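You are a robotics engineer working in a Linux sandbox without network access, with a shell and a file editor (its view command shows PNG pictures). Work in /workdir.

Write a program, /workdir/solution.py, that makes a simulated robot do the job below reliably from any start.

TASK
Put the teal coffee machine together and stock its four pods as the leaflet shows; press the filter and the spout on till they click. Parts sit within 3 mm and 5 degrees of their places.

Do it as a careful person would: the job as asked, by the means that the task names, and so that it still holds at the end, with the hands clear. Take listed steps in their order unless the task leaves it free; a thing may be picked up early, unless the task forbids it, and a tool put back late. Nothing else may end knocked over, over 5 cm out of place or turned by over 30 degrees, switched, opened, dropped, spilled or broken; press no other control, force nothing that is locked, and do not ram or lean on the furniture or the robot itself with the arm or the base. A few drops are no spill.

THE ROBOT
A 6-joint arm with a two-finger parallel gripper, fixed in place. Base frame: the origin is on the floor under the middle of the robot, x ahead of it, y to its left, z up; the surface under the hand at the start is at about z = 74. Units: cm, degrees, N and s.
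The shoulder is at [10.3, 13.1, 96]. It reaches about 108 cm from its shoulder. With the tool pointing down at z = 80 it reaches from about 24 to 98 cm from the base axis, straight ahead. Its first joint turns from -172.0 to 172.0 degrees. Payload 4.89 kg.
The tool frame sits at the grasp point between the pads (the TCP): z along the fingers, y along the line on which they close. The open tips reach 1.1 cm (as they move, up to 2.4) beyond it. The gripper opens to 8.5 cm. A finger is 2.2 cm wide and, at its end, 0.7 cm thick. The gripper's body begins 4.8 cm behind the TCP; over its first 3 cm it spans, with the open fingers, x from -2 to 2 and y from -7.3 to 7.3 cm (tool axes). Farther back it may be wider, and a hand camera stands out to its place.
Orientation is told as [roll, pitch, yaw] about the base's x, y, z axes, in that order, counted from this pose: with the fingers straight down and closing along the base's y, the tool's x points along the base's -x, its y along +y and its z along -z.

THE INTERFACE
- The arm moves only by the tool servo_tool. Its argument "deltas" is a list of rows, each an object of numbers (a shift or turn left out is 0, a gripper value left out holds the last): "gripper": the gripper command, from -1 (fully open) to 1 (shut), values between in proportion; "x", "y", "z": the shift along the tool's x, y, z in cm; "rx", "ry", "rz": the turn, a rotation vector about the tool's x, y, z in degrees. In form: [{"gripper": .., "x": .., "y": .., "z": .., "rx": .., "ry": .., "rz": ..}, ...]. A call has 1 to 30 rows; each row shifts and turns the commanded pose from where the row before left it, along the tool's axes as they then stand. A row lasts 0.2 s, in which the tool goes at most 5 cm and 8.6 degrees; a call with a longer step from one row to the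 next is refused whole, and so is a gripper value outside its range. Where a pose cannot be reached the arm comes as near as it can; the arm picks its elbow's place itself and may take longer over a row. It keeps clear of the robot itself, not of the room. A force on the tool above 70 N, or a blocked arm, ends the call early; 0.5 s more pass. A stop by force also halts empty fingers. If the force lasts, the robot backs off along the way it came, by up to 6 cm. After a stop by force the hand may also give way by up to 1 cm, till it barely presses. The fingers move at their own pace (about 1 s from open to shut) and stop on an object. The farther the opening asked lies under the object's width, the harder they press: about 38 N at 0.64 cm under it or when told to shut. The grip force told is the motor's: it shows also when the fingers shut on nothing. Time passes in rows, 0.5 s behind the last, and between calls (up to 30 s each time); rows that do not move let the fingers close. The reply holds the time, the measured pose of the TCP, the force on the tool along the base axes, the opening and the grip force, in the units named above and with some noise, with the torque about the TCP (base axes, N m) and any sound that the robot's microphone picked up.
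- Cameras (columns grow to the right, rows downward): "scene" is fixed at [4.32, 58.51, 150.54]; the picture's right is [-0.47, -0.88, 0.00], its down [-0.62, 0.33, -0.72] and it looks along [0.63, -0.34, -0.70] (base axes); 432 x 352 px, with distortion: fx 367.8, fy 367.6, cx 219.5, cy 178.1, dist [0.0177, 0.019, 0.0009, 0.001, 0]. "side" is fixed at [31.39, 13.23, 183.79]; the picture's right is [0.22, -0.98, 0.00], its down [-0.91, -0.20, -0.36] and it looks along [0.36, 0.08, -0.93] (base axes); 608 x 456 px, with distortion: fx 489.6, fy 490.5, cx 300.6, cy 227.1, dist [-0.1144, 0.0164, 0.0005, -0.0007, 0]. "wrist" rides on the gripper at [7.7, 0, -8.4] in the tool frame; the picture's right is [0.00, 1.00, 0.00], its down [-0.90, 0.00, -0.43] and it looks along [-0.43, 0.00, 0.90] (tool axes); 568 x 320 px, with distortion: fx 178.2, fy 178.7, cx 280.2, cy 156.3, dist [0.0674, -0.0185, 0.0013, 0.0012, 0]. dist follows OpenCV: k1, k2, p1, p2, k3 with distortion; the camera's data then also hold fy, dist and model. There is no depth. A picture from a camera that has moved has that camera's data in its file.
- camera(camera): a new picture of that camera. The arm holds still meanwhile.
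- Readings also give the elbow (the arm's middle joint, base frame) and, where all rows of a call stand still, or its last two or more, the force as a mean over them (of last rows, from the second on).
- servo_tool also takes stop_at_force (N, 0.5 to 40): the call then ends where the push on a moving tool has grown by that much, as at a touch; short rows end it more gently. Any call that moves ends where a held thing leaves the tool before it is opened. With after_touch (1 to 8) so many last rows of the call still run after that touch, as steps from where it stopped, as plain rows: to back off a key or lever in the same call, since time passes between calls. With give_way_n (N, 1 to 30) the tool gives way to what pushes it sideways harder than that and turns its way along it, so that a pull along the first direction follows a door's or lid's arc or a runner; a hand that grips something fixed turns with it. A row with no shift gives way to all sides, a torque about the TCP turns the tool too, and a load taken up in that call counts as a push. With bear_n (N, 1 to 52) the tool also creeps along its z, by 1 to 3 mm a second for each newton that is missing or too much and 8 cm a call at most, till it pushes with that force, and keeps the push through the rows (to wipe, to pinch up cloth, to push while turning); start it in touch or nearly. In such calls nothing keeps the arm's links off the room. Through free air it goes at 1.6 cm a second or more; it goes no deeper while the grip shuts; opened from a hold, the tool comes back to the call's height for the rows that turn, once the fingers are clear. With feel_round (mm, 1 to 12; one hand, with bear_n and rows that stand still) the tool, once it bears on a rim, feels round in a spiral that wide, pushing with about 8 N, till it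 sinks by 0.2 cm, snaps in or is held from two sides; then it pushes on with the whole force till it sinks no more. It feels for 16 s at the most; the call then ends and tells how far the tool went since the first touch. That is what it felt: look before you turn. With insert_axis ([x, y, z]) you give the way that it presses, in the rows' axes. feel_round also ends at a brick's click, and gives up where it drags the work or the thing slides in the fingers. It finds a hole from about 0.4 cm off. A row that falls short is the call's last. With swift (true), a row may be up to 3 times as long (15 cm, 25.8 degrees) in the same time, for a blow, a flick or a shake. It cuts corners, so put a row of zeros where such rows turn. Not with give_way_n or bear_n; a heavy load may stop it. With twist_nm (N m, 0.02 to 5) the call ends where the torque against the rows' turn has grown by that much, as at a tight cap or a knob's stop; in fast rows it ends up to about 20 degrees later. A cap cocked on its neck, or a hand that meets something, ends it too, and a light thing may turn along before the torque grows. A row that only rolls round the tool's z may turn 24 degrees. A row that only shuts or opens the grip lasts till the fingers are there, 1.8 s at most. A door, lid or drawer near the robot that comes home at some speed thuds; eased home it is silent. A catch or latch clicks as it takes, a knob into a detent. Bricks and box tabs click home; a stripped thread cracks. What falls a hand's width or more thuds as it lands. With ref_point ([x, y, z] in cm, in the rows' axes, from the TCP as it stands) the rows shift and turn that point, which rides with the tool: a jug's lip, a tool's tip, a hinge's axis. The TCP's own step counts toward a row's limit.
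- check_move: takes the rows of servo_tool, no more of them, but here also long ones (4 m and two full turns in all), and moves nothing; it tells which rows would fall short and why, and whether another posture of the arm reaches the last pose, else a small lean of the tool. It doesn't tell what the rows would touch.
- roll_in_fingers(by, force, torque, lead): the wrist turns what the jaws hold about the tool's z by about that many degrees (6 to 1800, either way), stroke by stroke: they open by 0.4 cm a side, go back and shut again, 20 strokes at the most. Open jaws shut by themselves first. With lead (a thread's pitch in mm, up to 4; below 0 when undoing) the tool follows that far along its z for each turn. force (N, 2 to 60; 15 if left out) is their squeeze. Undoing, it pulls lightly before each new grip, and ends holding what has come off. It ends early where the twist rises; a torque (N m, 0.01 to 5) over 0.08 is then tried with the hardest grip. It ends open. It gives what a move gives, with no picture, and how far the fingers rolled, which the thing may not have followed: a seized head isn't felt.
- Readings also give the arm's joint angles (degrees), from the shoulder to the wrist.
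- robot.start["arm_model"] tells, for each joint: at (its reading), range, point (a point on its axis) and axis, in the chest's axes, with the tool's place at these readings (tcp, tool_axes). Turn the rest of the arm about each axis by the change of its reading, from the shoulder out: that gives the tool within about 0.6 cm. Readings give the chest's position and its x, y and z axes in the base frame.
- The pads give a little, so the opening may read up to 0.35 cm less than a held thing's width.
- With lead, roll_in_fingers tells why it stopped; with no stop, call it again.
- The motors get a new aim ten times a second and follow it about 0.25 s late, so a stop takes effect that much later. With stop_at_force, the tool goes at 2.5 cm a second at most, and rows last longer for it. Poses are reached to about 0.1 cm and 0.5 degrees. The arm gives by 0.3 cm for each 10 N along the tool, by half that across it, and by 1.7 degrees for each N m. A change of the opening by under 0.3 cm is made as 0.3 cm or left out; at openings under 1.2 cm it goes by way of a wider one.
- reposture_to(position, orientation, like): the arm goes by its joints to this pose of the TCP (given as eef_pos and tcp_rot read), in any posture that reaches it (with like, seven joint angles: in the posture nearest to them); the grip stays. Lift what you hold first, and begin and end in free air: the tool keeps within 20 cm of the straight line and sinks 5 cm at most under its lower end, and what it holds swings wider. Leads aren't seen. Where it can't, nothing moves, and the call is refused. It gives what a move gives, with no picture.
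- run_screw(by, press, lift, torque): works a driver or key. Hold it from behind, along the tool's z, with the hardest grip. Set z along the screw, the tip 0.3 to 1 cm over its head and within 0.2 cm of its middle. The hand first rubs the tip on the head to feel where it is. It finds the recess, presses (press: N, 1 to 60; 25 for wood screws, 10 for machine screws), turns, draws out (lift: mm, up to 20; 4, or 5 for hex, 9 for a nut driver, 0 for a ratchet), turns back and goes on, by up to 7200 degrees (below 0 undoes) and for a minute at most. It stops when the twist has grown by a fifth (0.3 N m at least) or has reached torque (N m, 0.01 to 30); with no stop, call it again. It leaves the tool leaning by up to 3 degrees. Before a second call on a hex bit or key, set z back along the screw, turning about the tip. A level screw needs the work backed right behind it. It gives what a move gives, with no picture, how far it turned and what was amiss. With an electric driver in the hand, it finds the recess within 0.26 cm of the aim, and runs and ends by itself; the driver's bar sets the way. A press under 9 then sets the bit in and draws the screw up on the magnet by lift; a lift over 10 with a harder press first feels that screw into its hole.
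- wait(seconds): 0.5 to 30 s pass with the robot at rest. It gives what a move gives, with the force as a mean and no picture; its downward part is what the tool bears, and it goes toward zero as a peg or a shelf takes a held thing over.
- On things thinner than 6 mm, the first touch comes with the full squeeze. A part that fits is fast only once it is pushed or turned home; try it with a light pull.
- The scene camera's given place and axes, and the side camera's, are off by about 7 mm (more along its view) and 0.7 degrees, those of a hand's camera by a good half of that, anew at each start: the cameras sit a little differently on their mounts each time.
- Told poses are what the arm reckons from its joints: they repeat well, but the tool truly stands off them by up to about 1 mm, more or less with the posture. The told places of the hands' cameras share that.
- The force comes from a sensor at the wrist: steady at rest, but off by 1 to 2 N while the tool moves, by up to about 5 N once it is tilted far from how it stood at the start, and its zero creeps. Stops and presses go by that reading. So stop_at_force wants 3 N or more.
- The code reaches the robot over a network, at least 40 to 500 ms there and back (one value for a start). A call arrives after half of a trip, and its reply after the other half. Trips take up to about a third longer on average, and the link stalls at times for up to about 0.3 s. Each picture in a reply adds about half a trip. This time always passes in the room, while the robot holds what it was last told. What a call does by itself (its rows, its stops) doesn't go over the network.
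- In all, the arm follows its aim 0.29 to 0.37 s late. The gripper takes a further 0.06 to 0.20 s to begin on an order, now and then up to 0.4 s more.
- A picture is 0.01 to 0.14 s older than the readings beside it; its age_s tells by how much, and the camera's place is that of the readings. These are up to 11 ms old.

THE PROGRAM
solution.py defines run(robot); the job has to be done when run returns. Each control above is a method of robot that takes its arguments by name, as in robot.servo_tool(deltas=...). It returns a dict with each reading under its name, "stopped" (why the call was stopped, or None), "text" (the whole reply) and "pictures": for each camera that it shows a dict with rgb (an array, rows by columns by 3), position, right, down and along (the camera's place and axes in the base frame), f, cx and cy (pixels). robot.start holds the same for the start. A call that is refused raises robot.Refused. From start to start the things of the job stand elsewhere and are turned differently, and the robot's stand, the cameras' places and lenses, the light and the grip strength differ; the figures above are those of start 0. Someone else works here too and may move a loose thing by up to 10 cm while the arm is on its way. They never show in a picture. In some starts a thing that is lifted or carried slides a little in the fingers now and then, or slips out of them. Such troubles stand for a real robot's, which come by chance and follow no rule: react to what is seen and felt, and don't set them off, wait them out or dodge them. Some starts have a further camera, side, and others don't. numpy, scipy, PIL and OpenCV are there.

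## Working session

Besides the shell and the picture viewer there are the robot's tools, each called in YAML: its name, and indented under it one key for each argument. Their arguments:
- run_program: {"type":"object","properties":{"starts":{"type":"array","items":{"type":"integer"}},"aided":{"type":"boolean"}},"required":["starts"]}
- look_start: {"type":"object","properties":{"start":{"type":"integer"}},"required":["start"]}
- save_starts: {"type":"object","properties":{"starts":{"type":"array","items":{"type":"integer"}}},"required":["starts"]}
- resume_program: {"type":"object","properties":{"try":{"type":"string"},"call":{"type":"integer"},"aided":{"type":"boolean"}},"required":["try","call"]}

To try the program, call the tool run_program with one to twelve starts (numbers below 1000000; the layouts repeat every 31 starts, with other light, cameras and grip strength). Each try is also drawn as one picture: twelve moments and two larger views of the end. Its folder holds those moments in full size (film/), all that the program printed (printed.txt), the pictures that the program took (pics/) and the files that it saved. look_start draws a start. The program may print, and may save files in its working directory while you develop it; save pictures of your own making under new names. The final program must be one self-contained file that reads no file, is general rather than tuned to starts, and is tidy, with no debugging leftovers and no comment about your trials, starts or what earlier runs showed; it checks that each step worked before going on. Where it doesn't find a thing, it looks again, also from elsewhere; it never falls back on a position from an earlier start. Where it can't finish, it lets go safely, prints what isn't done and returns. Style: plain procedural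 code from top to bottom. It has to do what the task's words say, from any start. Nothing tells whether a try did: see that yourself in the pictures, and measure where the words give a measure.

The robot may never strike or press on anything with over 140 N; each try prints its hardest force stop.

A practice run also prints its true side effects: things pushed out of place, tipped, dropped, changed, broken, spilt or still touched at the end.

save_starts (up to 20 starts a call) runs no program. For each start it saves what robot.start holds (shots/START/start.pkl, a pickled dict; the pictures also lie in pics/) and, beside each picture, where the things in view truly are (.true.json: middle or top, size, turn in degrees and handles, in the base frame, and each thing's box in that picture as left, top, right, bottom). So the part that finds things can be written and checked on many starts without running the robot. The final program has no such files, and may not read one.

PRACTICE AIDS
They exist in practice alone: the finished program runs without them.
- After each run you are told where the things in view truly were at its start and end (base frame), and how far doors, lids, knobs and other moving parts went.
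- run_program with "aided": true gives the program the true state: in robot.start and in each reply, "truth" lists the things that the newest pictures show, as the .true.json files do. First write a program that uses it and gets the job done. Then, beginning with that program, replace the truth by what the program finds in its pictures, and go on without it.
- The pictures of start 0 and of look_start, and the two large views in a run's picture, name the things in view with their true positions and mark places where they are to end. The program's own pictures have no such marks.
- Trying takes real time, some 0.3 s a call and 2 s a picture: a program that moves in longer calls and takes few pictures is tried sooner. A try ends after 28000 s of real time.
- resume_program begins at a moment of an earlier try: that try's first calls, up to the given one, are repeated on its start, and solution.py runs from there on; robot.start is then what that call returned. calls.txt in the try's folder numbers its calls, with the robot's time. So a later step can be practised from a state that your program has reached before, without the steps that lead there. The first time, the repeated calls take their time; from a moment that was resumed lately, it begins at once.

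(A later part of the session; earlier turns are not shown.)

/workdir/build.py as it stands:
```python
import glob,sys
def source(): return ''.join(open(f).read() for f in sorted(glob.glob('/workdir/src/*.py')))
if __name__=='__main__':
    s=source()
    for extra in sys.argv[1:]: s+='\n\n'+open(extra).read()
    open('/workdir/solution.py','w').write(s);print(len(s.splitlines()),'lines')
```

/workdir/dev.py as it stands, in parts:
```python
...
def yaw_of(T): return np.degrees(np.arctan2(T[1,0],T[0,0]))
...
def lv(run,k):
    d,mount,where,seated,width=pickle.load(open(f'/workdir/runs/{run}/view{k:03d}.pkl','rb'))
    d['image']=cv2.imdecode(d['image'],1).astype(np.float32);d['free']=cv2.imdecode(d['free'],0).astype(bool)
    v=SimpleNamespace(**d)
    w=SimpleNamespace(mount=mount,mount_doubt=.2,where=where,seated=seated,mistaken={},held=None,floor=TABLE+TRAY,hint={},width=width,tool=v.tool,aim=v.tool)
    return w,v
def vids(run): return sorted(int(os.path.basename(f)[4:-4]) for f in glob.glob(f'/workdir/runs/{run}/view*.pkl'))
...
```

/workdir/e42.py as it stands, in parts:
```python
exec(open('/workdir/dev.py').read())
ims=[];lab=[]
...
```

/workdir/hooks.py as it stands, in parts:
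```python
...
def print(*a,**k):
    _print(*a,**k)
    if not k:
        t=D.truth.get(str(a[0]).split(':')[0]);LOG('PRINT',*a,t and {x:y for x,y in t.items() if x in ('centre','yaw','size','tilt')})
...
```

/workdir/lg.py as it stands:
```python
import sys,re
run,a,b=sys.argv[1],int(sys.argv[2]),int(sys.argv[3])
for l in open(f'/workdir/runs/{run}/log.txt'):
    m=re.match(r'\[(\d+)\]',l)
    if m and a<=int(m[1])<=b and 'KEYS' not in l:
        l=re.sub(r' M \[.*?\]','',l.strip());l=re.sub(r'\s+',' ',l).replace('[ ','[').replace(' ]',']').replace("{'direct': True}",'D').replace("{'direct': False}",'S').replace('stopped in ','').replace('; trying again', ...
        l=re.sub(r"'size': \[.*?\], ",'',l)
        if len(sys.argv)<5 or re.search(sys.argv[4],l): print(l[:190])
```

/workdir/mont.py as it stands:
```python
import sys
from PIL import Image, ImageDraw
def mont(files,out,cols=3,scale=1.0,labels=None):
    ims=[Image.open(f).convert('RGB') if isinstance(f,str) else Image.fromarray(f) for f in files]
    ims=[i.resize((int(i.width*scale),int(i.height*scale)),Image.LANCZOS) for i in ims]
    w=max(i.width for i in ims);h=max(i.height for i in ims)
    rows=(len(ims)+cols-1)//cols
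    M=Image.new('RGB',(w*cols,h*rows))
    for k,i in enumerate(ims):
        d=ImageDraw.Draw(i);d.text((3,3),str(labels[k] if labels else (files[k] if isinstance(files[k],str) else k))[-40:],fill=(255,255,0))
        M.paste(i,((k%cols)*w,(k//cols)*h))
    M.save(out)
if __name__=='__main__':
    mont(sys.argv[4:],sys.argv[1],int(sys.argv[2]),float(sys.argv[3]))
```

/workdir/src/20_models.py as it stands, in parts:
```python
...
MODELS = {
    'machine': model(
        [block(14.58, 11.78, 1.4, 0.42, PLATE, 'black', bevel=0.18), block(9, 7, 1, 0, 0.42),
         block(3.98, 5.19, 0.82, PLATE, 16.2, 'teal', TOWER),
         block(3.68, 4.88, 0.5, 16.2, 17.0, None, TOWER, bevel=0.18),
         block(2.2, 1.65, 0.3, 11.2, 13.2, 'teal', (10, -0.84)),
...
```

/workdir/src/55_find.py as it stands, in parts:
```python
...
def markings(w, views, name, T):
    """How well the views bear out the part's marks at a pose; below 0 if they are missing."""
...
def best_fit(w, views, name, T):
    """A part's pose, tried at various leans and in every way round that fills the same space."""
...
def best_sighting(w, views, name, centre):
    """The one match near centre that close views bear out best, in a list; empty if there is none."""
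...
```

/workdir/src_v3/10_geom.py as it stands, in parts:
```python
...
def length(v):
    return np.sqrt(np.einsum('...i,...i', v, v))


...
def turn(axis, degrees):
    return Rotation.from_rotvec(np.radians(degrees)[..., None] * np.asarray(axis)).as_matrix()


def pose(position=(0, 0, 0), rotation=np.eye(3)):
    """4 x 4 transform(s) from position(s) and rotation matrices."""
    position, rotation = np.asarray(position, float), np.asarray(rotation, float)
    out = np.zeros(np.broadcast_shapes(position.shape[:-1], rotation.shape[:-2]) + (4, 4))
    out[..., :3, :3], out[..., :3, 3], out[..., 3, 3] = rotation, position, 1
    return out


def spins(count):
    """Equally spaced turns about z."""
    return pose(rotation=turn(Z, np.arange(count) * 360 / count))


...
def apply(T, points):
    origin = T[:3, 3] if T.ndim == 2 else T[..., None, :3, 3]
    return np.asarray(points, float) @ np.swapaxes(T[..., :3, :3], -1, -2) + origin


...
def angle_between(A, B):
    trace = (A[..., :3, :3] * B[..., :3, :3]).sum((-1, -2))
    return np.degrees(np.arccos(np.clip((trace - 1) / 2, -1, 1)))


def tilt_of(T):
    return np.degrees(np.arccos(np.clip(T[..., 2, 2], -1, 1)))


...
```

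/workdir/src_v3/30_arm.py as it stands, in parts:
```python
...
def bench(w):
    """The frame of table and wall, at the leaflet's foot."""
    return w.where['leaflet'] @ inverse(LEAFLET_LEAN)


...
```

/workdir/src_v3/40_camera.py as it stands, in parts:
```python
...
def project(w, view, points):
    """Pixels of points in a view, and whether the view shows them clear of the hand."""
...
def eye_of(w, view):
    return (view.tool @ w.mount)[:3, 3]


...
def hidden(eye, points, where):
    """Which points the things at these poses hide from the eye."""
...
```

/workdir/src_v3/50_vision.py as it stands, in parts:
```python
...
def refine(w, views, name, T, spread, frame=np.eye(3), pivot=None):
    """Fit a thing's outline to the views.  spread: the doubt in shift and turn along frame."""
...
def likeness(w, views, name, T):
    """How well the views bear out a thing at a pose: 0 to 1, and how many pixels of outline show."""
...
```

View /workdir/v/a.png

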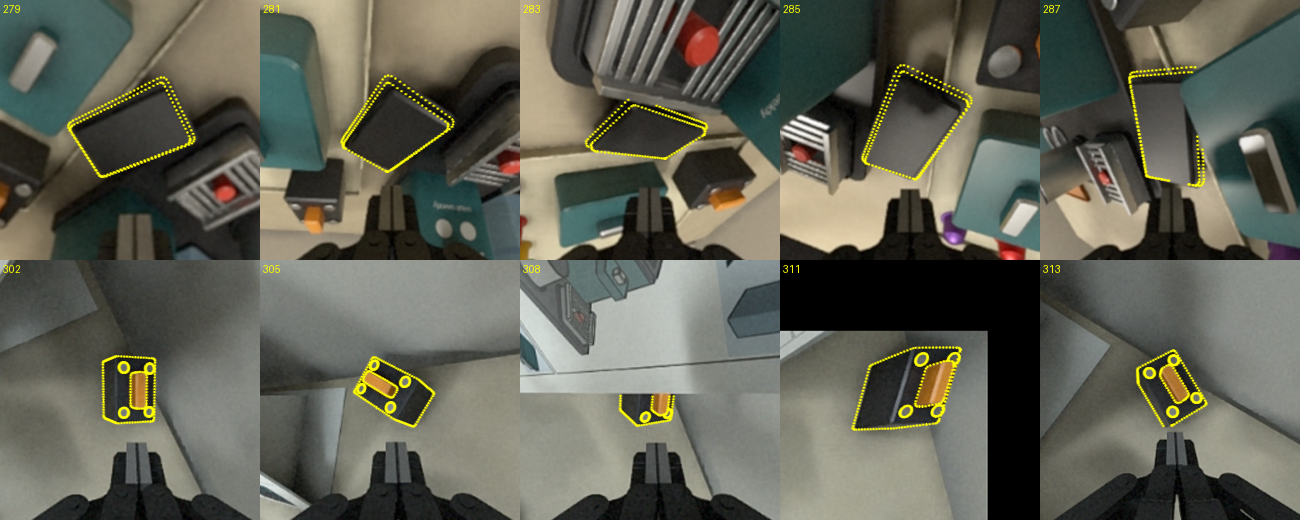

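```bash
cd /workdir && python3 lg.py 017_start355 0 1200 'PRINT|search|study|=====' | cut -c1-150 | head -70; echo; python3 lg.py 017_start338 335 440 'PRINT|search|study|=====|confirm|plan|picked' | cut -c1-170; echo;  python3 lg.py 017_start351 355 470 'PRINT|search|study|=====|confirm|plan|picked' | cut -c1-170
```

```text
[31] search spout [83.91 4.88 75.65] {}
[116] search -> spout True [48.03 40.16 77.19] tilt 179.0 [0.46 968.57]
[116] search whisk [73.1 31.09 78.19] {}
[249] search -> whisk True [40.07 63.96 74.03] tilt 0.0 [0.49 536.79]
[249] ===== drip tray clock 669.2 real 697
[272] ===== jug clock 723.8 real 753
[293] ===== pod box clock 771.2 real 800
[304] PRINT pod box: the pod box slipped out of the fingers {'centre': [49.4, 64.5, 77.5], 'yaw': -42.0, 'tilt': 85}
[307] ===== pod box clock 803.4 real 830
[307] search pod box [57.66 56.96 87.36] {}
[500] search -> pod box True [52.44 61.79 77.07] tilt 83.0 [0.53 1077.54]
[509] study [0.52 1546.55] dark 0.03 up [1. -0. 0.1 77.21] turned 2.0
[529] ===== pod box clock 1376.6 real 1395
[550] ===== float clock 1427.3 real 1437
[571] ===== whisk clock 1479.6 real 1481
[593] ===== cup grid clock 1537.0 real 1524
[633] PRINT cup grid: the cup grid does not go in {'centre': [75.6, 19.0, 82.0], 'yaw': -45.0, 'tilt': 5}
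[645] ===== cup grid clock 1695.4 real 1674
[666] ===== round lid clock 1740.0 real 1711
[687] ===== box lid clock 1792.1 real 1755
[708] ===== tank clock 1842.5 real 1796
[731] ===== filter clock 1903.6 real 1853
[759] ===== tank lid clock 1976.7 real 1923
[781] ===== brew unit clock 2031.1 real 1981
[803] ===== hood clock 2085.7 real 2039
[825] ===== spout clock 2137.5 real 2092
[838] study [0.41 1430.36] dark 0.4 up [0. 0. -1. 77.21] turned 1.0
[846] PRINT spout: the spout is no longer where it was None
[849] ===== spout clock 2202.1 real 2146
[859] study [0.4 1439.81] dark 0.42 up [-0.01 0. -1. 77.24] turned 1.0
[877] ===== spout clock 2270.8 real 2199
[881] search spout [44.06 51.84 76.4] {}
[945] search -> spout True [43.36 50.65 75.71] tilt 77.0 [0.49 799.91]
[955] study [0.42 1304.86] dark 0.14 up [0.97 -0. 0.23 75.76] turned 1.0
[973] ===== spout clock 2507.2 real 2388
[984] study [0.68 1167.44] dark 0.11 up [0. -0.19 0.98 75.12] turned 8.0
[1006] ===== red pod clock 2597.8 real 2474
[1011] PRINT red pod: the red pod is no longer where it was None
[1014] ===== red pod clock 2614.6 real 2487
[1018] search red pod [81.97 -2. 75.63] {}
[1028] search -> red pod True [84.18 4.63 74.4] tilt 2.0 [0.63 537.99]
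[1048] ===== green pod clock 2698.7 real 2564
[1070] ===== purple pod clock 2759.3 real 2621
[1081] PRINT purple pod: the purple pod slipped out of the fingers {'centre': [88.5, 2.6, 75.8], 'yaw': -38.0, 'tilt': 0}
[1084] ===== purple pod clock 2791.8 real 2650
[1084] search purple pod [87.13 6.92 80.89] {}
[1094] search -> purple pod True [88.62 2.41 74.41] tilt 1.0 [0.71 535.1]
[1114] ===== gold pod clock 2865.4 real 2719
[1125] PRINT gold pod: the gold pod slipped out of the fingers {'centre': [83.1, 8.1, 75.8], 'yaw': -34.0, 'tilt': 0}
[1128] ===== gold pod clock 2901.0 real 2750
[1128] search gold pod [82.64 11.08 87.31] {}
[1139] search -> gold pod True [83.18 7.94 74.37] tilt 2.0 [0.67 535.9]
[1158] PRINT The machine is put together and stocked. None

[336] ===== spout clock 898.1 real 985
[338] confirm True [0.41 194.89] moved [-0.27 -0.39 0.01] z 74.85
[346] study [0.31 1154.15] dark -0.02 up [0.05 -0.05 1. 74.9] turned 7.0
[346] plan D cost 3.1 width 3.6 skew 0 tcp [0. 1.61 3.73] pick tilt 5 put tilt 8 cpu 1.6
[349] confirm False [0.12 261.43] moved [0. 0. 0.] z 74.9
[349] PRINT spout: the spout is no longer where it was None
[352] ===== spout clock 941.6 real 1027
[354] confirm True [0.54 211.75] moved [-0.12 0.38 0.12] z 75.02
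[363] study [0.42 1188.01] dark 0.15 up [0.56 -0.05 0.83 75.6] turned 31.0
[363] plan D cost 6.2 width 3.6 skew 0 tcp [0. -1.23 4.46] pick tilt 36 put tilt 15 cpu 0.1
[366] confirm True [0.33 234.67] moved [0.03 0.06 -0.] z 75.59
[372] PRINT spout: the fingers did not close on the spout None
[375] ===== spout clock 1001.3 real 1077
[375] search spout [58.5 -20.49 75.75] {}
[385] search -> spout True [58.63 -19.63 76.05] tilt 73.0 [0.66 799.85]
[393] study [0.67 1284.44] dark 0.18 up [0.95 -0.02 0.31 76.08] turned 1.0
[393] plan D None
[393] plan S cost 8.8 width 7.6 skew 0 tcp [0.56 0. 2.76] pick tilt 27 put tilt False cpu 0.4
[400] confirm True [0.62 339.7] moved [0. -0.01 -0.] z 76.08
[405] picked w 7.6 held-plan [-0.1 0.09 0.14 0.15 0.55 -0.37]
[410] ===== spout clock 1098.1 real 1164
[412] confirm True [0.65 251.07] moved [-0.09 0.17 -0.1] z 75.02
[421] study [0.75 1168.3] dark 0.25 up [0. -0.18 0.98 75.1] turned 1.0
[421] plan D cost 3.1 width 3.6 skew 0 tcp [0. 1.61 3.73] pick tilt 3 put tilt 8 cpu 0.1
[424] confirm True [0.77 262.29] moved [-0.01 0. -0.] z 75.1
[429] picked w 3.6 held-plan [0.02 0.02 0.03 0.34 0.11 0.34]

[358] picked w 1.39 held-plan [-0.14 0.03 0.07 -0.23 -0.08 -0.17] err [-0.08 0.11 -0.06] yaw -0.1
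[370] ===== spout clock 950.6 real 1044
[372] confirm True [0.48 266.07] moved [-0.1 -0.03 -0.06] z 75.66
[381] study [0.57 1236.55] dark 0.16 up [0.97 0. 0.25 75.69] turned 1.0
[381] plan D None
[381] plan S cost 9.0 width 7.6 skew 0 tcp [0.91 0. 2.4] pick tilt 38 put tilt False cpu 0.4
[386] PRINT spout: there is no way to the spout None
[389] ===== spout clock 1003.0 real 1092
[391] confirm True [0.72 274.05] moved [0.01 -0.03 -0.04] z 75.66
[400] study [0.55 1314.87] dark 0.08 up [0.97 0. 0.25 75.73] turned 1.0
[400] plan D None
[400] plan S cost 11.0 width 7.6 skew 0 tcp [0.91 0. 2.4] pick tilt 38 put tilt False cpu 0.5
[407] confirm False [0.23 245.85] moved [0. 0. 0.] z 75.73
[407] PRINT spout: the spout is no longer where it was None
[410] ===== spout clock 1058.2 real 1141
[412] confirm True [0.49 265.78] moved [0.02 -0.01 -0.06] z 75.67
[421] study [0.44 1308.87] dark 0.07 up [0.97 -0. 0.25 75.75] turned 1.0
[421] plan D None
[421] plan S cost 11.2 width 7.6 skew 0 tcp [0.36 0. 3.65] pick tilt 8 put tilt False cpu 0.5
[428] confirm True [0.69 309.41] moved [0. 0.02 -0.02] z 75.73
[433] picked w 7.6 held-plan [0.02 0.07 -0.02 0.21 0.58 -0.02]
[438] ===== spout clock 1129.5 real 1205
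[440] confirm True [0.47 257.06] moved [0.34 -0.14 -0.22] z 75.23
[449] study [0.71 1161.34] dark 0.13 up [-0. -0.19 0.98 75.08] turned 20.0
[449] plan D cost 1.9 width 3.6 skew 0 tcp [0. 2.05 3.82] pick tilt 4 put tilt 15 cpu 0.2
[452] confirm True [0.74 268.9] moved [-0. 0. -0.] z 75.07
[457] picked w 3.6 held-plan [0.05 0.01 0. 0.4 -0.28 -0.22]
```

```bash
cd /workdir && export OMP_NUM_THREADS=1; cat > e44.py <<'E'
exec(open('/workdir/dev.py').read())
import re
for f in sys.argv[1:]:
  run=f.split('/')[-2]
  for l in open(f):
    m=re.match(r'\[(\d+)\]\s+search (.*?) \[(.*?)\] (.*)',l)
    if m and '->' not in l: a,name,near,every=int(m[1]),m[2],np.array(list(map(float,m[3].split()))),'False' not in m[4]
    elif 'search ->' in l:
        b=int(l[1:l.index(']')]);ids=[i for i in vids(run) if a<i<=b]
        if not ids or name in('machine','leaflet'): continue
        final=np.array(list(map(float,l.split('[')[2].split(']')[0].split())))
        w=lv(run,ids[0])[0];V=[lv(run,i)[1] for i in ids];out=[]
        # close triples: three successive views aimed at the same point
        def aim(v):
            C=v.tool@w.mount@pose(rotation=turn(X,8.));return C[:3,3],C[:3,2]
        k=0
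        while k+2<len(V):
            A=sum(np.eye(3)-np.outer(d,d) for e,d in map(aim,V[k:k+3]));B=sum((np.eye(3)-np.outer(d,d))@e for e,d in map(aim,V[k:k+3]))
            p=np.linalg.solve(A+1e-6*np.eye(3),B);res=max(length(np.cross(p-e,d)) for e,d in map(aim,V[k:k+3]))
            if res<.6 and abs(p[2]-77)>.05:
                r=best_sighting(w,V[k:k+3],name,p)
                if r:
                    merit,_,T=r[0];ok=length((apply(T,MODELS[name].centre)-final)[:2])<1+MODELS[name].centre[2]
                    out.append(f"{'T' if ok else 'f'}{merit:.2f}/{likeness(w,V[k:k+3],name,T)[0]:.2f}")
                k+=3
            else: k+=1
        print(run[-3:],name,len(ids),*out,flush=True)
E
(python3 e44.py runs/017_*/log.txt > /tmp/a.txt & python3 e44.py runs/01[56]_*/log.txt > /tmp/b.txt; wait); cat /tmp/a.txt /tmp/b.txt
```

```text
330 whisk 5 T0.29/0.48
330 box lid 5 T0.54/0.68
338 float 10 f0.42/0.64 T0.61/0.83
338 spout 5 T0.34/0.70
347 brew unit 6 T0.43/0.80
351 jug 5 T0.51/0.64
351 box lid 5 T0.49/0.70
352 float 5 T0.42/0.65
352 cup grid 5 T0.47/0.68
352 tank lid 5 T0.56/0.75
354 gold pod 5 T0.54/0.72
355 spout 42 f0.14/0.28 T0.18/0.46
355 whisk 64 f0.17/0.38 f0.11/0.25 f0.13/0.28 f0.13/0.37 f0.13/0.27 f0.09/0.26 f0.10/0.26 f0.07/0.20 f0.04/0.11 f0.10/0.19 f0.05/0.15 f0.10/0.19 f0.04/0.17 T0.29/0.49
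355 pod box 93 f0.20/0.37 T0.25/0.52 f0.12/0.27 f0.12/0.34 f0.23/0.42 f0.21/0.46 f0.13/0.35 f0.09/0.29 f0.10/0.26 f0.07/0.22 f0.11/0.25 f0.14/0.34 f0.15/0.26 f0.19/0.32 f0.05/0.13 f0.20/0.49 f0.14/0.32 f0.12/0.34 f0.09/0.27 f0.08/0.21 f0.10/0.24
355 spout 32 T0.30/0.61
355 red pod 5 T0.50/0.63
355 purple pod 5 T0.54/0.71
355 gold pod 5 T0.50/0.67
358 brew unit 5 T0.52/0.75
371 tank lid 5 T0.27/0.49
313 drip tray 5 T0.52/0.72
317 pod box 5 T0.64/0.78
319 pod box 13 f0.47/0.67 f0.12/0.28
319 pod box 5 T0.54/0.72
319 pod box 21 f0.54/0.69
319 pod box 9 f0.08/0.17
319 pod box 12 f0.05/0.12 T0.52/0.69
319 cup grid 5 T0.49/0.70
320 spout 5 T0.54/0.67
322 brew unit 5 T0.52/0.75
323 tank 45 T0.28/0.71 f0.10/0.25 f0.07/0.17 f0.06/0.16
323 hood 5 T0.41/0.64
323 filter 5 T0.30/0.66
323 filter 5 T0.36/0.67
324 cup grid 5 T0.47/0.64
324 pod box 5 T0.56/0.70
324 jug 5 T0.55/0.71
324 box lid 5 T0.55/0.70
324 whisk 5 T0.30/0.53
324 round lid 5 T0.43/0.66
324 spout 37 f0.04/0.12 f0.21/0.50
324 spout 38 T0.20/0.45 f0.09/0.24
327 hood 5 T0.57/0.73
327 brew unit 46 f0.06/0.21 f0.08/0.23 f0.06/0.19
327 brew unit 42 f0.06/0.23 f0.05/0.15 f0.06/0.19
327 brew unit 42 f0.06/0.18 f0.05/0.15
327 brew unit 45 f0.06/0.24 f0.08/0.28 f0.05/0.17
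327 brew unit 66 f0.06/0.23 f0.02/0.07 f0.06/0.17 f0.07/0.23 f0.06/0.19 f0.06/0.17 f0.05/0.15 f0.05/0.18 f0.08/0.26 f0.05/0.17
327 brew unit 48 f0.06/0.17
327 brew unit 51 f0.09/0.27 f0.07/0.23 f0.06/0.19 f0.05/0.16
332 tank lid 5 T0.63/0.79
335 tank lid 5 T0.56/0.77
336 box lid 5 T0.53/0.69
336 tank lid 5 T0.54/0.73
336 hood 5 T0.61/0.76
336 red pod 5 T0.67/0.80
337 spout 5 T0.47/0.64
338 float 30
339 drip tray 5 T0.50/0.64
```

```bash
cd /workdir && export OMP_NUM_THREADS=1; sed -e 's/^                    out.append(.*$/                    if merit>.125 or ok: ims.append(crop(w,V[k],apply(T,MODELS[name].centre),10,200,.7,{name:T}));lab.append(f"{name} {merit:.2f}");print(name,round(merit,2),apply(inverse(bench(w)),T[:3,3]),tilt_of(T).round())/' -e 's/^import re/import re;ims=[];lab=[]/' -e 's/^        print(run.*$//' e44.py > e45.py; echo "mont(ims,'v/a.png',7,labels=lab)" >> e45.py; python3 e45.py runs/017_start355/log.txt; python3 lg.py 017_start338 0 60
```

```text
spout 0.14 [64.49 -8.73  1.23] 10.0
spout 0.18 [  0.36 -24.96   3.15] 179.0
whisk 0.17 [ 12.87 -21.89   2.13] 10.0
whisk 0.13 [ 12.93 -21.96   2.09] 14.0
whisk 0.13 [ 44.16 -13.75   0.1 ] 87.0
whisk 0.13 [ 6.21 -5.02  8.33] 178.0
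whisk 0.29 [-22.08 -13.81  -0.18] 0.0
pod box 0.2 [11.97 -8.77  5.87] 82.0
pod box 0.25 [-11.82  -6.55   2.78] 83.0
pod box 0.23 [ 9.9  -8.04  5.96] 89.0
pod box 0.21 [ 39.92 -20.79   5.9 ] 96.0
pod box 0.13 [  0.08 -74.81   2.95] 86.0
pod box 0.14 [ 51.39 -18.04   3.7 ] 90.0
pod box 0.15 [ 19.83 -61.68   8.86] 171.0
pod box 0.19 [ 38.93 -19.64   3.13] 34.0
pod box 0.2 [64.44 -9.69  8.32] 177.0
pod box 0.14 [ 46.48 -24.86   4.85] 94.0
spout 0.3 [-10.35 -20.99   1.69] 82.0
red pod 0.5 [ 51.04 -24.57   0.4 ] 2.0
purple pod 0.54 [ 55.75 -23.     0.4 ] 1.0
gold pod 0.5 [ 48.   -22.94   0.35] 2.0
[31] search float [69.04 6.07 74.08] {}
[52] search -> float True [63.35 12.53 74.04] tilt 0.0 [0.83 211.53]
[52] survey {'machine': 'err [-0.07 0. 0.01] yaw -0.2', 'leaflet': '', 'red pod': ''}
[52] ===== drip tray clock 140.5 real 167
[54] confirm True [0.65 625.19] moved [-0.01 0. 0.11] z 74.43 err [0.03 0.01 0.03] yaw 0.1
[54] plan D cost 2.1 width 5.8 skew 0 tcp [0. -1.52 3.45] pick tilt 7 put tilt 8 cpu 1.1
[57] confirm True [0.64 617.63] moved [-0.01 -0.01 -0.03] z 74.4 err [0.01 0. -0.] yaw 0.1
```

View /workdir/v/a.png

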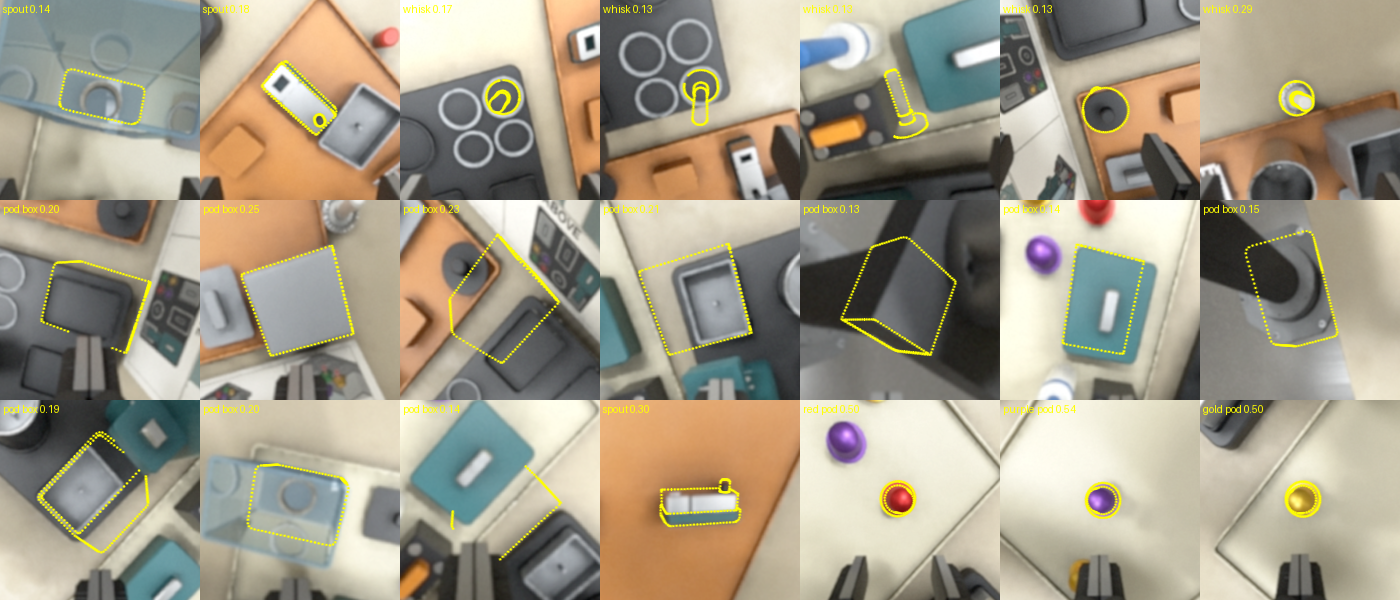

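```bash
cd /workdir && export OMP_NUM_THREADS=1; grep -h -A1 "confirm False" runs/01[567]_*/log.txt | grep -v "^--" | cut -c1-110 | sed 's/moved.*z/z/' | paste - - | cut -c1-190; cat > e46.py <<'E'
exec(open('/workdir/dev.py').read())
def best_fit2(w, views, name, T):
    def fitted(start):
        fit = refine(w, views, name, start, [0.4, 0.4, 0.4, 6, 6, 5])
        fit = refine(w, views, name, fit, [0.15, 0.15, 0.15, 2, 2, 2])
        return likeness(w, views, name, fit)[0] + markings(w, views, name, fit), fit
    thing, flips = MODELS[name], [np.eye(3)]
    size = np.ptp(thing.corners, axis=0)
    for flip in Rotation.create_group('O').as_matrix():
        known = [np.abs(spin[:3, :3] - other.T @ flip).max() < 0.1 for other in flips for spin in spins(thing.turns)]
        if not any(known) and (np.abs(np.abs(flip) @ size - size) < 0.3 * size).all():
            flips.append(flip)
    leans = turn(np.r_[[Z], np.eye(3), -np.eye(3)], np.array([0] + [22] * 6))
    for turns in ((np.array(flips)[:, None] @ leans).reshape(-1, 3, 3), flips, leans):
        starts = T @ pose(thing.centre) @ pose(rotation=turns) @ pose(-thing.centre)
        scores, fits = zip(*map(fitted, starts))
        T = fits[np.argmax(scores + 0.02 * (np.arange(len(fits)) == 0))]
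    return T
for f in sys.argv[1:]:
  run=f.split('/')[-2];last=0
  for l in open(f):
    if not l.startswith('['): continue
    c=int(l[1:l.index(']')])
    if '=====' in l: name=l.split('=====')[1].split('clock')[0].strip()
    elif '  study' in l:
        ids=[i for i in vids(run) if last<i<=c][-4:]
        if not ids: continue
        w=lv(run,ids[-1])[0];V=[lv(run,i)[1] for i in ids]
        if name not in w.where: continue
        T=w.where[name];t0=time.time();A=best_fit(w,V,name,T);t1=time.time();B=best_fit2(w,V,name,T);t2=time.time()
        s=lambda T:f'{likeness(w,V,name,T)[0]:.2f}+{markings(w,V,name,T):.2f} tilt{tilt_of(T):.0f}'
        if angle_between(A,B)>4 and (MODELS[name].turns<3 or A[:3,2]@B[:3,2]<.997) or likeness(w,V,name,B)[0]<.45: print(run[-3:],c,name,s(A),'|',s(B),f'{angle_between(A,B):.0f}deg t {t1-t0:.0f} {t2-t1:.0f}',flush=True)
    if 'confirm' in l or 'search ->' in l: last=c
E
(python3 e46.py runs/017_*/log.txt > /tmp/a.txt & python3 e46.py runs/01[56]_*/log.txt > /tmp/b.txt; wait); cat /tmp/a.txt /tmp/b.txt
```

```text
[80]   confirm False [  0.27 480.24] z 74.3 err [-0.04  0.05 -0.1 ] yaw -0.1	[80]   search pod box [68.66  1.25 78.3 ] {}
[78]   confirm False [  0.24 481.65] z 74.26 err [-0.01  0.03 -0.14] yaw 0.6	[78]   search pod box [53.29 49.93 78.26] {}
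[135]   confirm False [  0.03 597.78] z 74.36 err [ 4.4   5.85 -0.04] yaw -1.1	[135] PRINT pod box: the pod box is no longer where it was; trying again {'centre': [48.9, 44.1, 78.4], 'size'
[140]   confirm False [  0.02 475.84] z 74.36 err [ 4.4   5.85 -0.04] yaw -1.1	[140]   search pod box [53.3  49.95 78.36] {}
[202]   confirm False [  0.08 302.25] z 78.14 	[202] PRINT pod box: the pod box is no longer where it was; trying again {'centre': [48.9, 44.1, 78.4], 'size'
[208]   confirm False [  0.06 137.84] z 78.14 	[208]   search pod box [67.35 61.46 78.45] {}
[241]   confirm False [  0.07 132.52] z 77.17 	[241]   search pod box [67.38 61.84 78.04] {}
[336]   confirm False [  0.17 256.16] z 75.75 	[336] PRINT spout: the spout is no longer where it was; trying again None
[446]   confirm False [  0.05 211.24] z 74.83 	[446]   search spout [41.13 44.24 75.67] {}
[208]   confirm False [  0.17 526.64] z 74.42 err [ 0.1  -0.01  0.02] yaw -0.2	[208]   search tank [ 69.1  -78.51  81.42] {}
[113]   confirm False [  0.07 347.18] z 74.22 err [-5.3   4.63 -0.13]	[113]   search jug [41.6  56.53 77.97] {}
[190]   confirm False [  0.05 196.98] z 73.97 err [-1.41  4.97 -0.03]	[190] PRINT whisk: the whisk is no longer where it was; trying again {'centre': [41.3, 59.0, 77.1], 'size': [3
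[205]   confirm False [  0.04 172.36] z 73.97 err [-1.41  4.97 -0.03]	[205]   search whisk [39.89 63.97 77.07] {}
[259]   confirm False [  0.02 191.09] z 74.35 err [-5.57  2.55 -0.05]	[259]   search round lid [63.33 52.25 75.55] {}
[431]   confirm False [  0.01 196.2 ] z 75.07 	[431]   search spout [83.4   7.72 75.92] {}
[214]   confirm False [  0.26 674.81] z 74.39 err [ 0.05  0.14 -0.01] yaw -0.7	[214] PRINT tank: the tank is no longer where it was; trying again {'centre': [106.8, 7.0, 81.4], 'size': [5.8
[279]   confirm False [  0.01 375.  ] z 74.26 err [-5.12 -8.32 -0.09] yaw -3.4	[279] PRINT tank lid: the tank lid is no longer where it was; trying again {'centre': [109.5, 5.9, 75.5], 'siz
[284]   confirm False [  0.01 317.99] z 74.26 err [-5.12 -8.32 -0.09] yaw -3.4	[286]   confirm False [  0.04 306.83] z 74.26 err [-5.12 -8.32 -0.09] yaw -3.4
[286]   search tank lid [104.38  -2.42  75.41] {}	[35]   confirm False [  0.08 632.43] z 74.44 err [ 0.1  -3.    0.04] yaw 2.3
[35] PRINT drip tray: the drip tray is no longer where it was; trying again {'centre': [46.4, 33.5, 75.5], 'si	[40]   confirm False [  0.07 567.17] z 74.44 err [ 0.1  -3.    0.04] yaw 2.3
[42]   confirm False [  0.22 528.58] z 74.44 err [ 0.1  -3.    0.04] yaw 2.3	[42]   search drip tray [46.5  30.5  75.54] {}
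[203]   confirm False [  0.03 315.47] z 74.36 err [ 6.22 -3.69  0.01] yaw 3.0	[203] PRINT box lid: the box lid is no longer where it was; trying again {'centre': [48.6, 61.3, 75.5], 'size'
[208]   confirm False [  0.02 304.01] z 74.36 err [ 6.22 -3.69  0.01] yaw 3.0	[210]   confirm False [  0.01 299.52] z 74.36 err [ 6.22 -3.69  0.01] yaw 3.0
[210]   search box lid [54.82 57.61 75.51] {}	[349]   confirm False [  0.12 261.43] z 74.9 
[349] PRINT spout: the spout is no longer where it was; trying again None	[58]   confirm False [  0.03 425.44] z 74.27 err [-5.29  3.84 -0.12]
[58] PRINT jug: the jug is no longer where it was; trying again {'centre': [45.1, 52.0, 78.1], 'size': [5.8, 5	[63]   confirm False [  0.05 350.94] z 74.27 err [-5.29  3.84 -0.12]
[65]   confirm False [  0.03 353.04] z 74.27 err [-5.29  3.84 -0.12]	[65]   search jug [39.81 55.84 77.98] {}
[407]   confirm False [  0.23 245.85] z 75.73 	[407] PRINT spout: the spout is no longer where it was; trying again None
[428]   confirm False [  0.02 187.43] z 74.01 err [7.02 6.34 0.03]	[428] PRINT gold pod: the gold pod is no longer where it was; trying again {'centre': [47.5, -91.4, 75.4], 'si
[433]   confirm False [  0.03 169.67] z 74.01 err [7.02 6.34 0.03]	[435]   confirm False [  0.02 165.47] z 74.01 err [7.02 6.34 0.03]
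[435]   search gold pod [ 54.52 -85.06  75.43] {}	[827]   confirm False [  0.28 302.88] z 77.19 
[829]   confirm True [  0.58 309.46] z 77.12 	[846]   confirm False [  0.24 394.61] z 77.21 
[846] PRINT spout: the spout is no longer where it was; trying again None	[879]   confirm False [  0.15 284.5 ] z 76.48 
[881]   confirm False [  0.08 270.17] z 76.48 	[881]   search spout [44.06 51.84 76.4 ] {}
[1011]   confirm False [  0.02 195.4 ] z 74.21 	[1011] PRINT red pod: the red pod is no longer where it was; trying again None
[1016]   confirm False [  0.01 168.88] z 74.21 	[1018]   confirm False [  0.02 167.03] z 74.21 
[1018]   search red pod [81.97 -2.   75.63] {}	
338 346 spout 0.31+-0.02 tilt4 | 0.67+0.16 tilt56 53deg t 3 9
338 363 spout 0.42+0.15 tilt34 | 0.64+0.18 tilt56 21deg t 3 9
351 421 spout 0.45+0.07 tilt76 | 0.45+0.07 tilt76 0deg t 2 7
355 838 spout 0.42+0.40 tilt180 | 0.42+0.40 tilt180 0deg t 2 7
355 859 spout 0.40+0.42 tilt180 | 0.40+0.42 tilt180 0deg t 2 7
355 955 spout 0.42+0.14 tilt77 | 0.42+0.14 tilt77 0deg t 2 6
371 287 tank lid 0.44+0.00 tilt164 | 0.44+0.00 tilt164 0deg t 2 3
371 319 tank lid 0.44+0.00 tilt163 | 0.44+0.00 tilt163 0deg t 2 3
371 351 tank lid 0.43+0.00 tilt163 | 0.45+0.00 tilt10 180deg t 2 3
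319 193 pod box 0.20+0.00 tilt90 | 0.20+0.00 tilt90 0deg t 1 2
319 235 pod box 0.24+0.00 tilt101 | 0.24+0.00 tilt101 0deg t 1 2
```

```bash
cd /workdir && export OMP_NUM_THREADS=1; cat > e47.py <<'E'
exec(open('/workdir/dev.py').read())
ims=[];lab=[]
for run in ['017_start347','017_start355','016_start338','017_start341','017_start350','017_start358','017_start352','016_start329']:
    ids=vids(run);w=lv(run,ids[16])[0];B=bench(w)
    best=None
    for i in ids[:60] if run!='017_start347' else [305]:
        v=lv(run,i)[1]
        pts=apply(B,[(x,20,0) for x in np.arange(-30,88,2.)])
        sh=project(w,v,pts)[1]&~hidden(eye_of(w,v),pts,w.where)
        s=(sh/length(pts-eye_of(w,v))**2).sum()
        if best is None or s>best[0]: best=(s,v,i)
    v=best[1];im=cv2.resize((255*(v.image.clip(0,255)/255)**.7).astype(np.uint8),None,fx=1,fy=1)
    for y,c in ((16,(255,0,0)),(20,(255,255,0))):
        p,sh=project(w,v,apply(B,[(x,y,74-B[2,3]) for x in np.arange(-30,88,3.)]))
        for u in p[sh]: cv2.circle(im,tuple(int(q*16) for q in u),12,c,-1,cv2.LINE_AA,4)
    ims.append(im);lab.append(f'{run[-3:]} {best[2]}')
    print(run,B[:3,3],tilt_of(B),yaw_of(B))
mont(ims,'v/a.png',2,labels=lab)
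E
python3 e47.py
```

```text
017_start347 [77.65 -9.43 74.34] 0.39384338732903706 -92.10115932752633
017_start355 [65.45 58.09 74.35] 0.7100113502615666 -44.98677510629966
016_start338 [ 76.58 -15.09  74.29] 0.4886226499024416 -91.05131535680124
017_start341 [65.22 51.18 74.44] 0.2851733472841529 -44.28686234927951
017_start350 [73.75 43.82 74.34] 0.06308902776334502 -45.87500240960348
017_start358 [60.22 56.78 74.27] 0.772876165662758 -44.790681201842
017_start352 [78.26 -0.08 74.39] 0.440523690970544 -91.3729173789788
016_start329 [69.3  61.57 74.3 ] 0.31899093308848 -45.965530701846056
```

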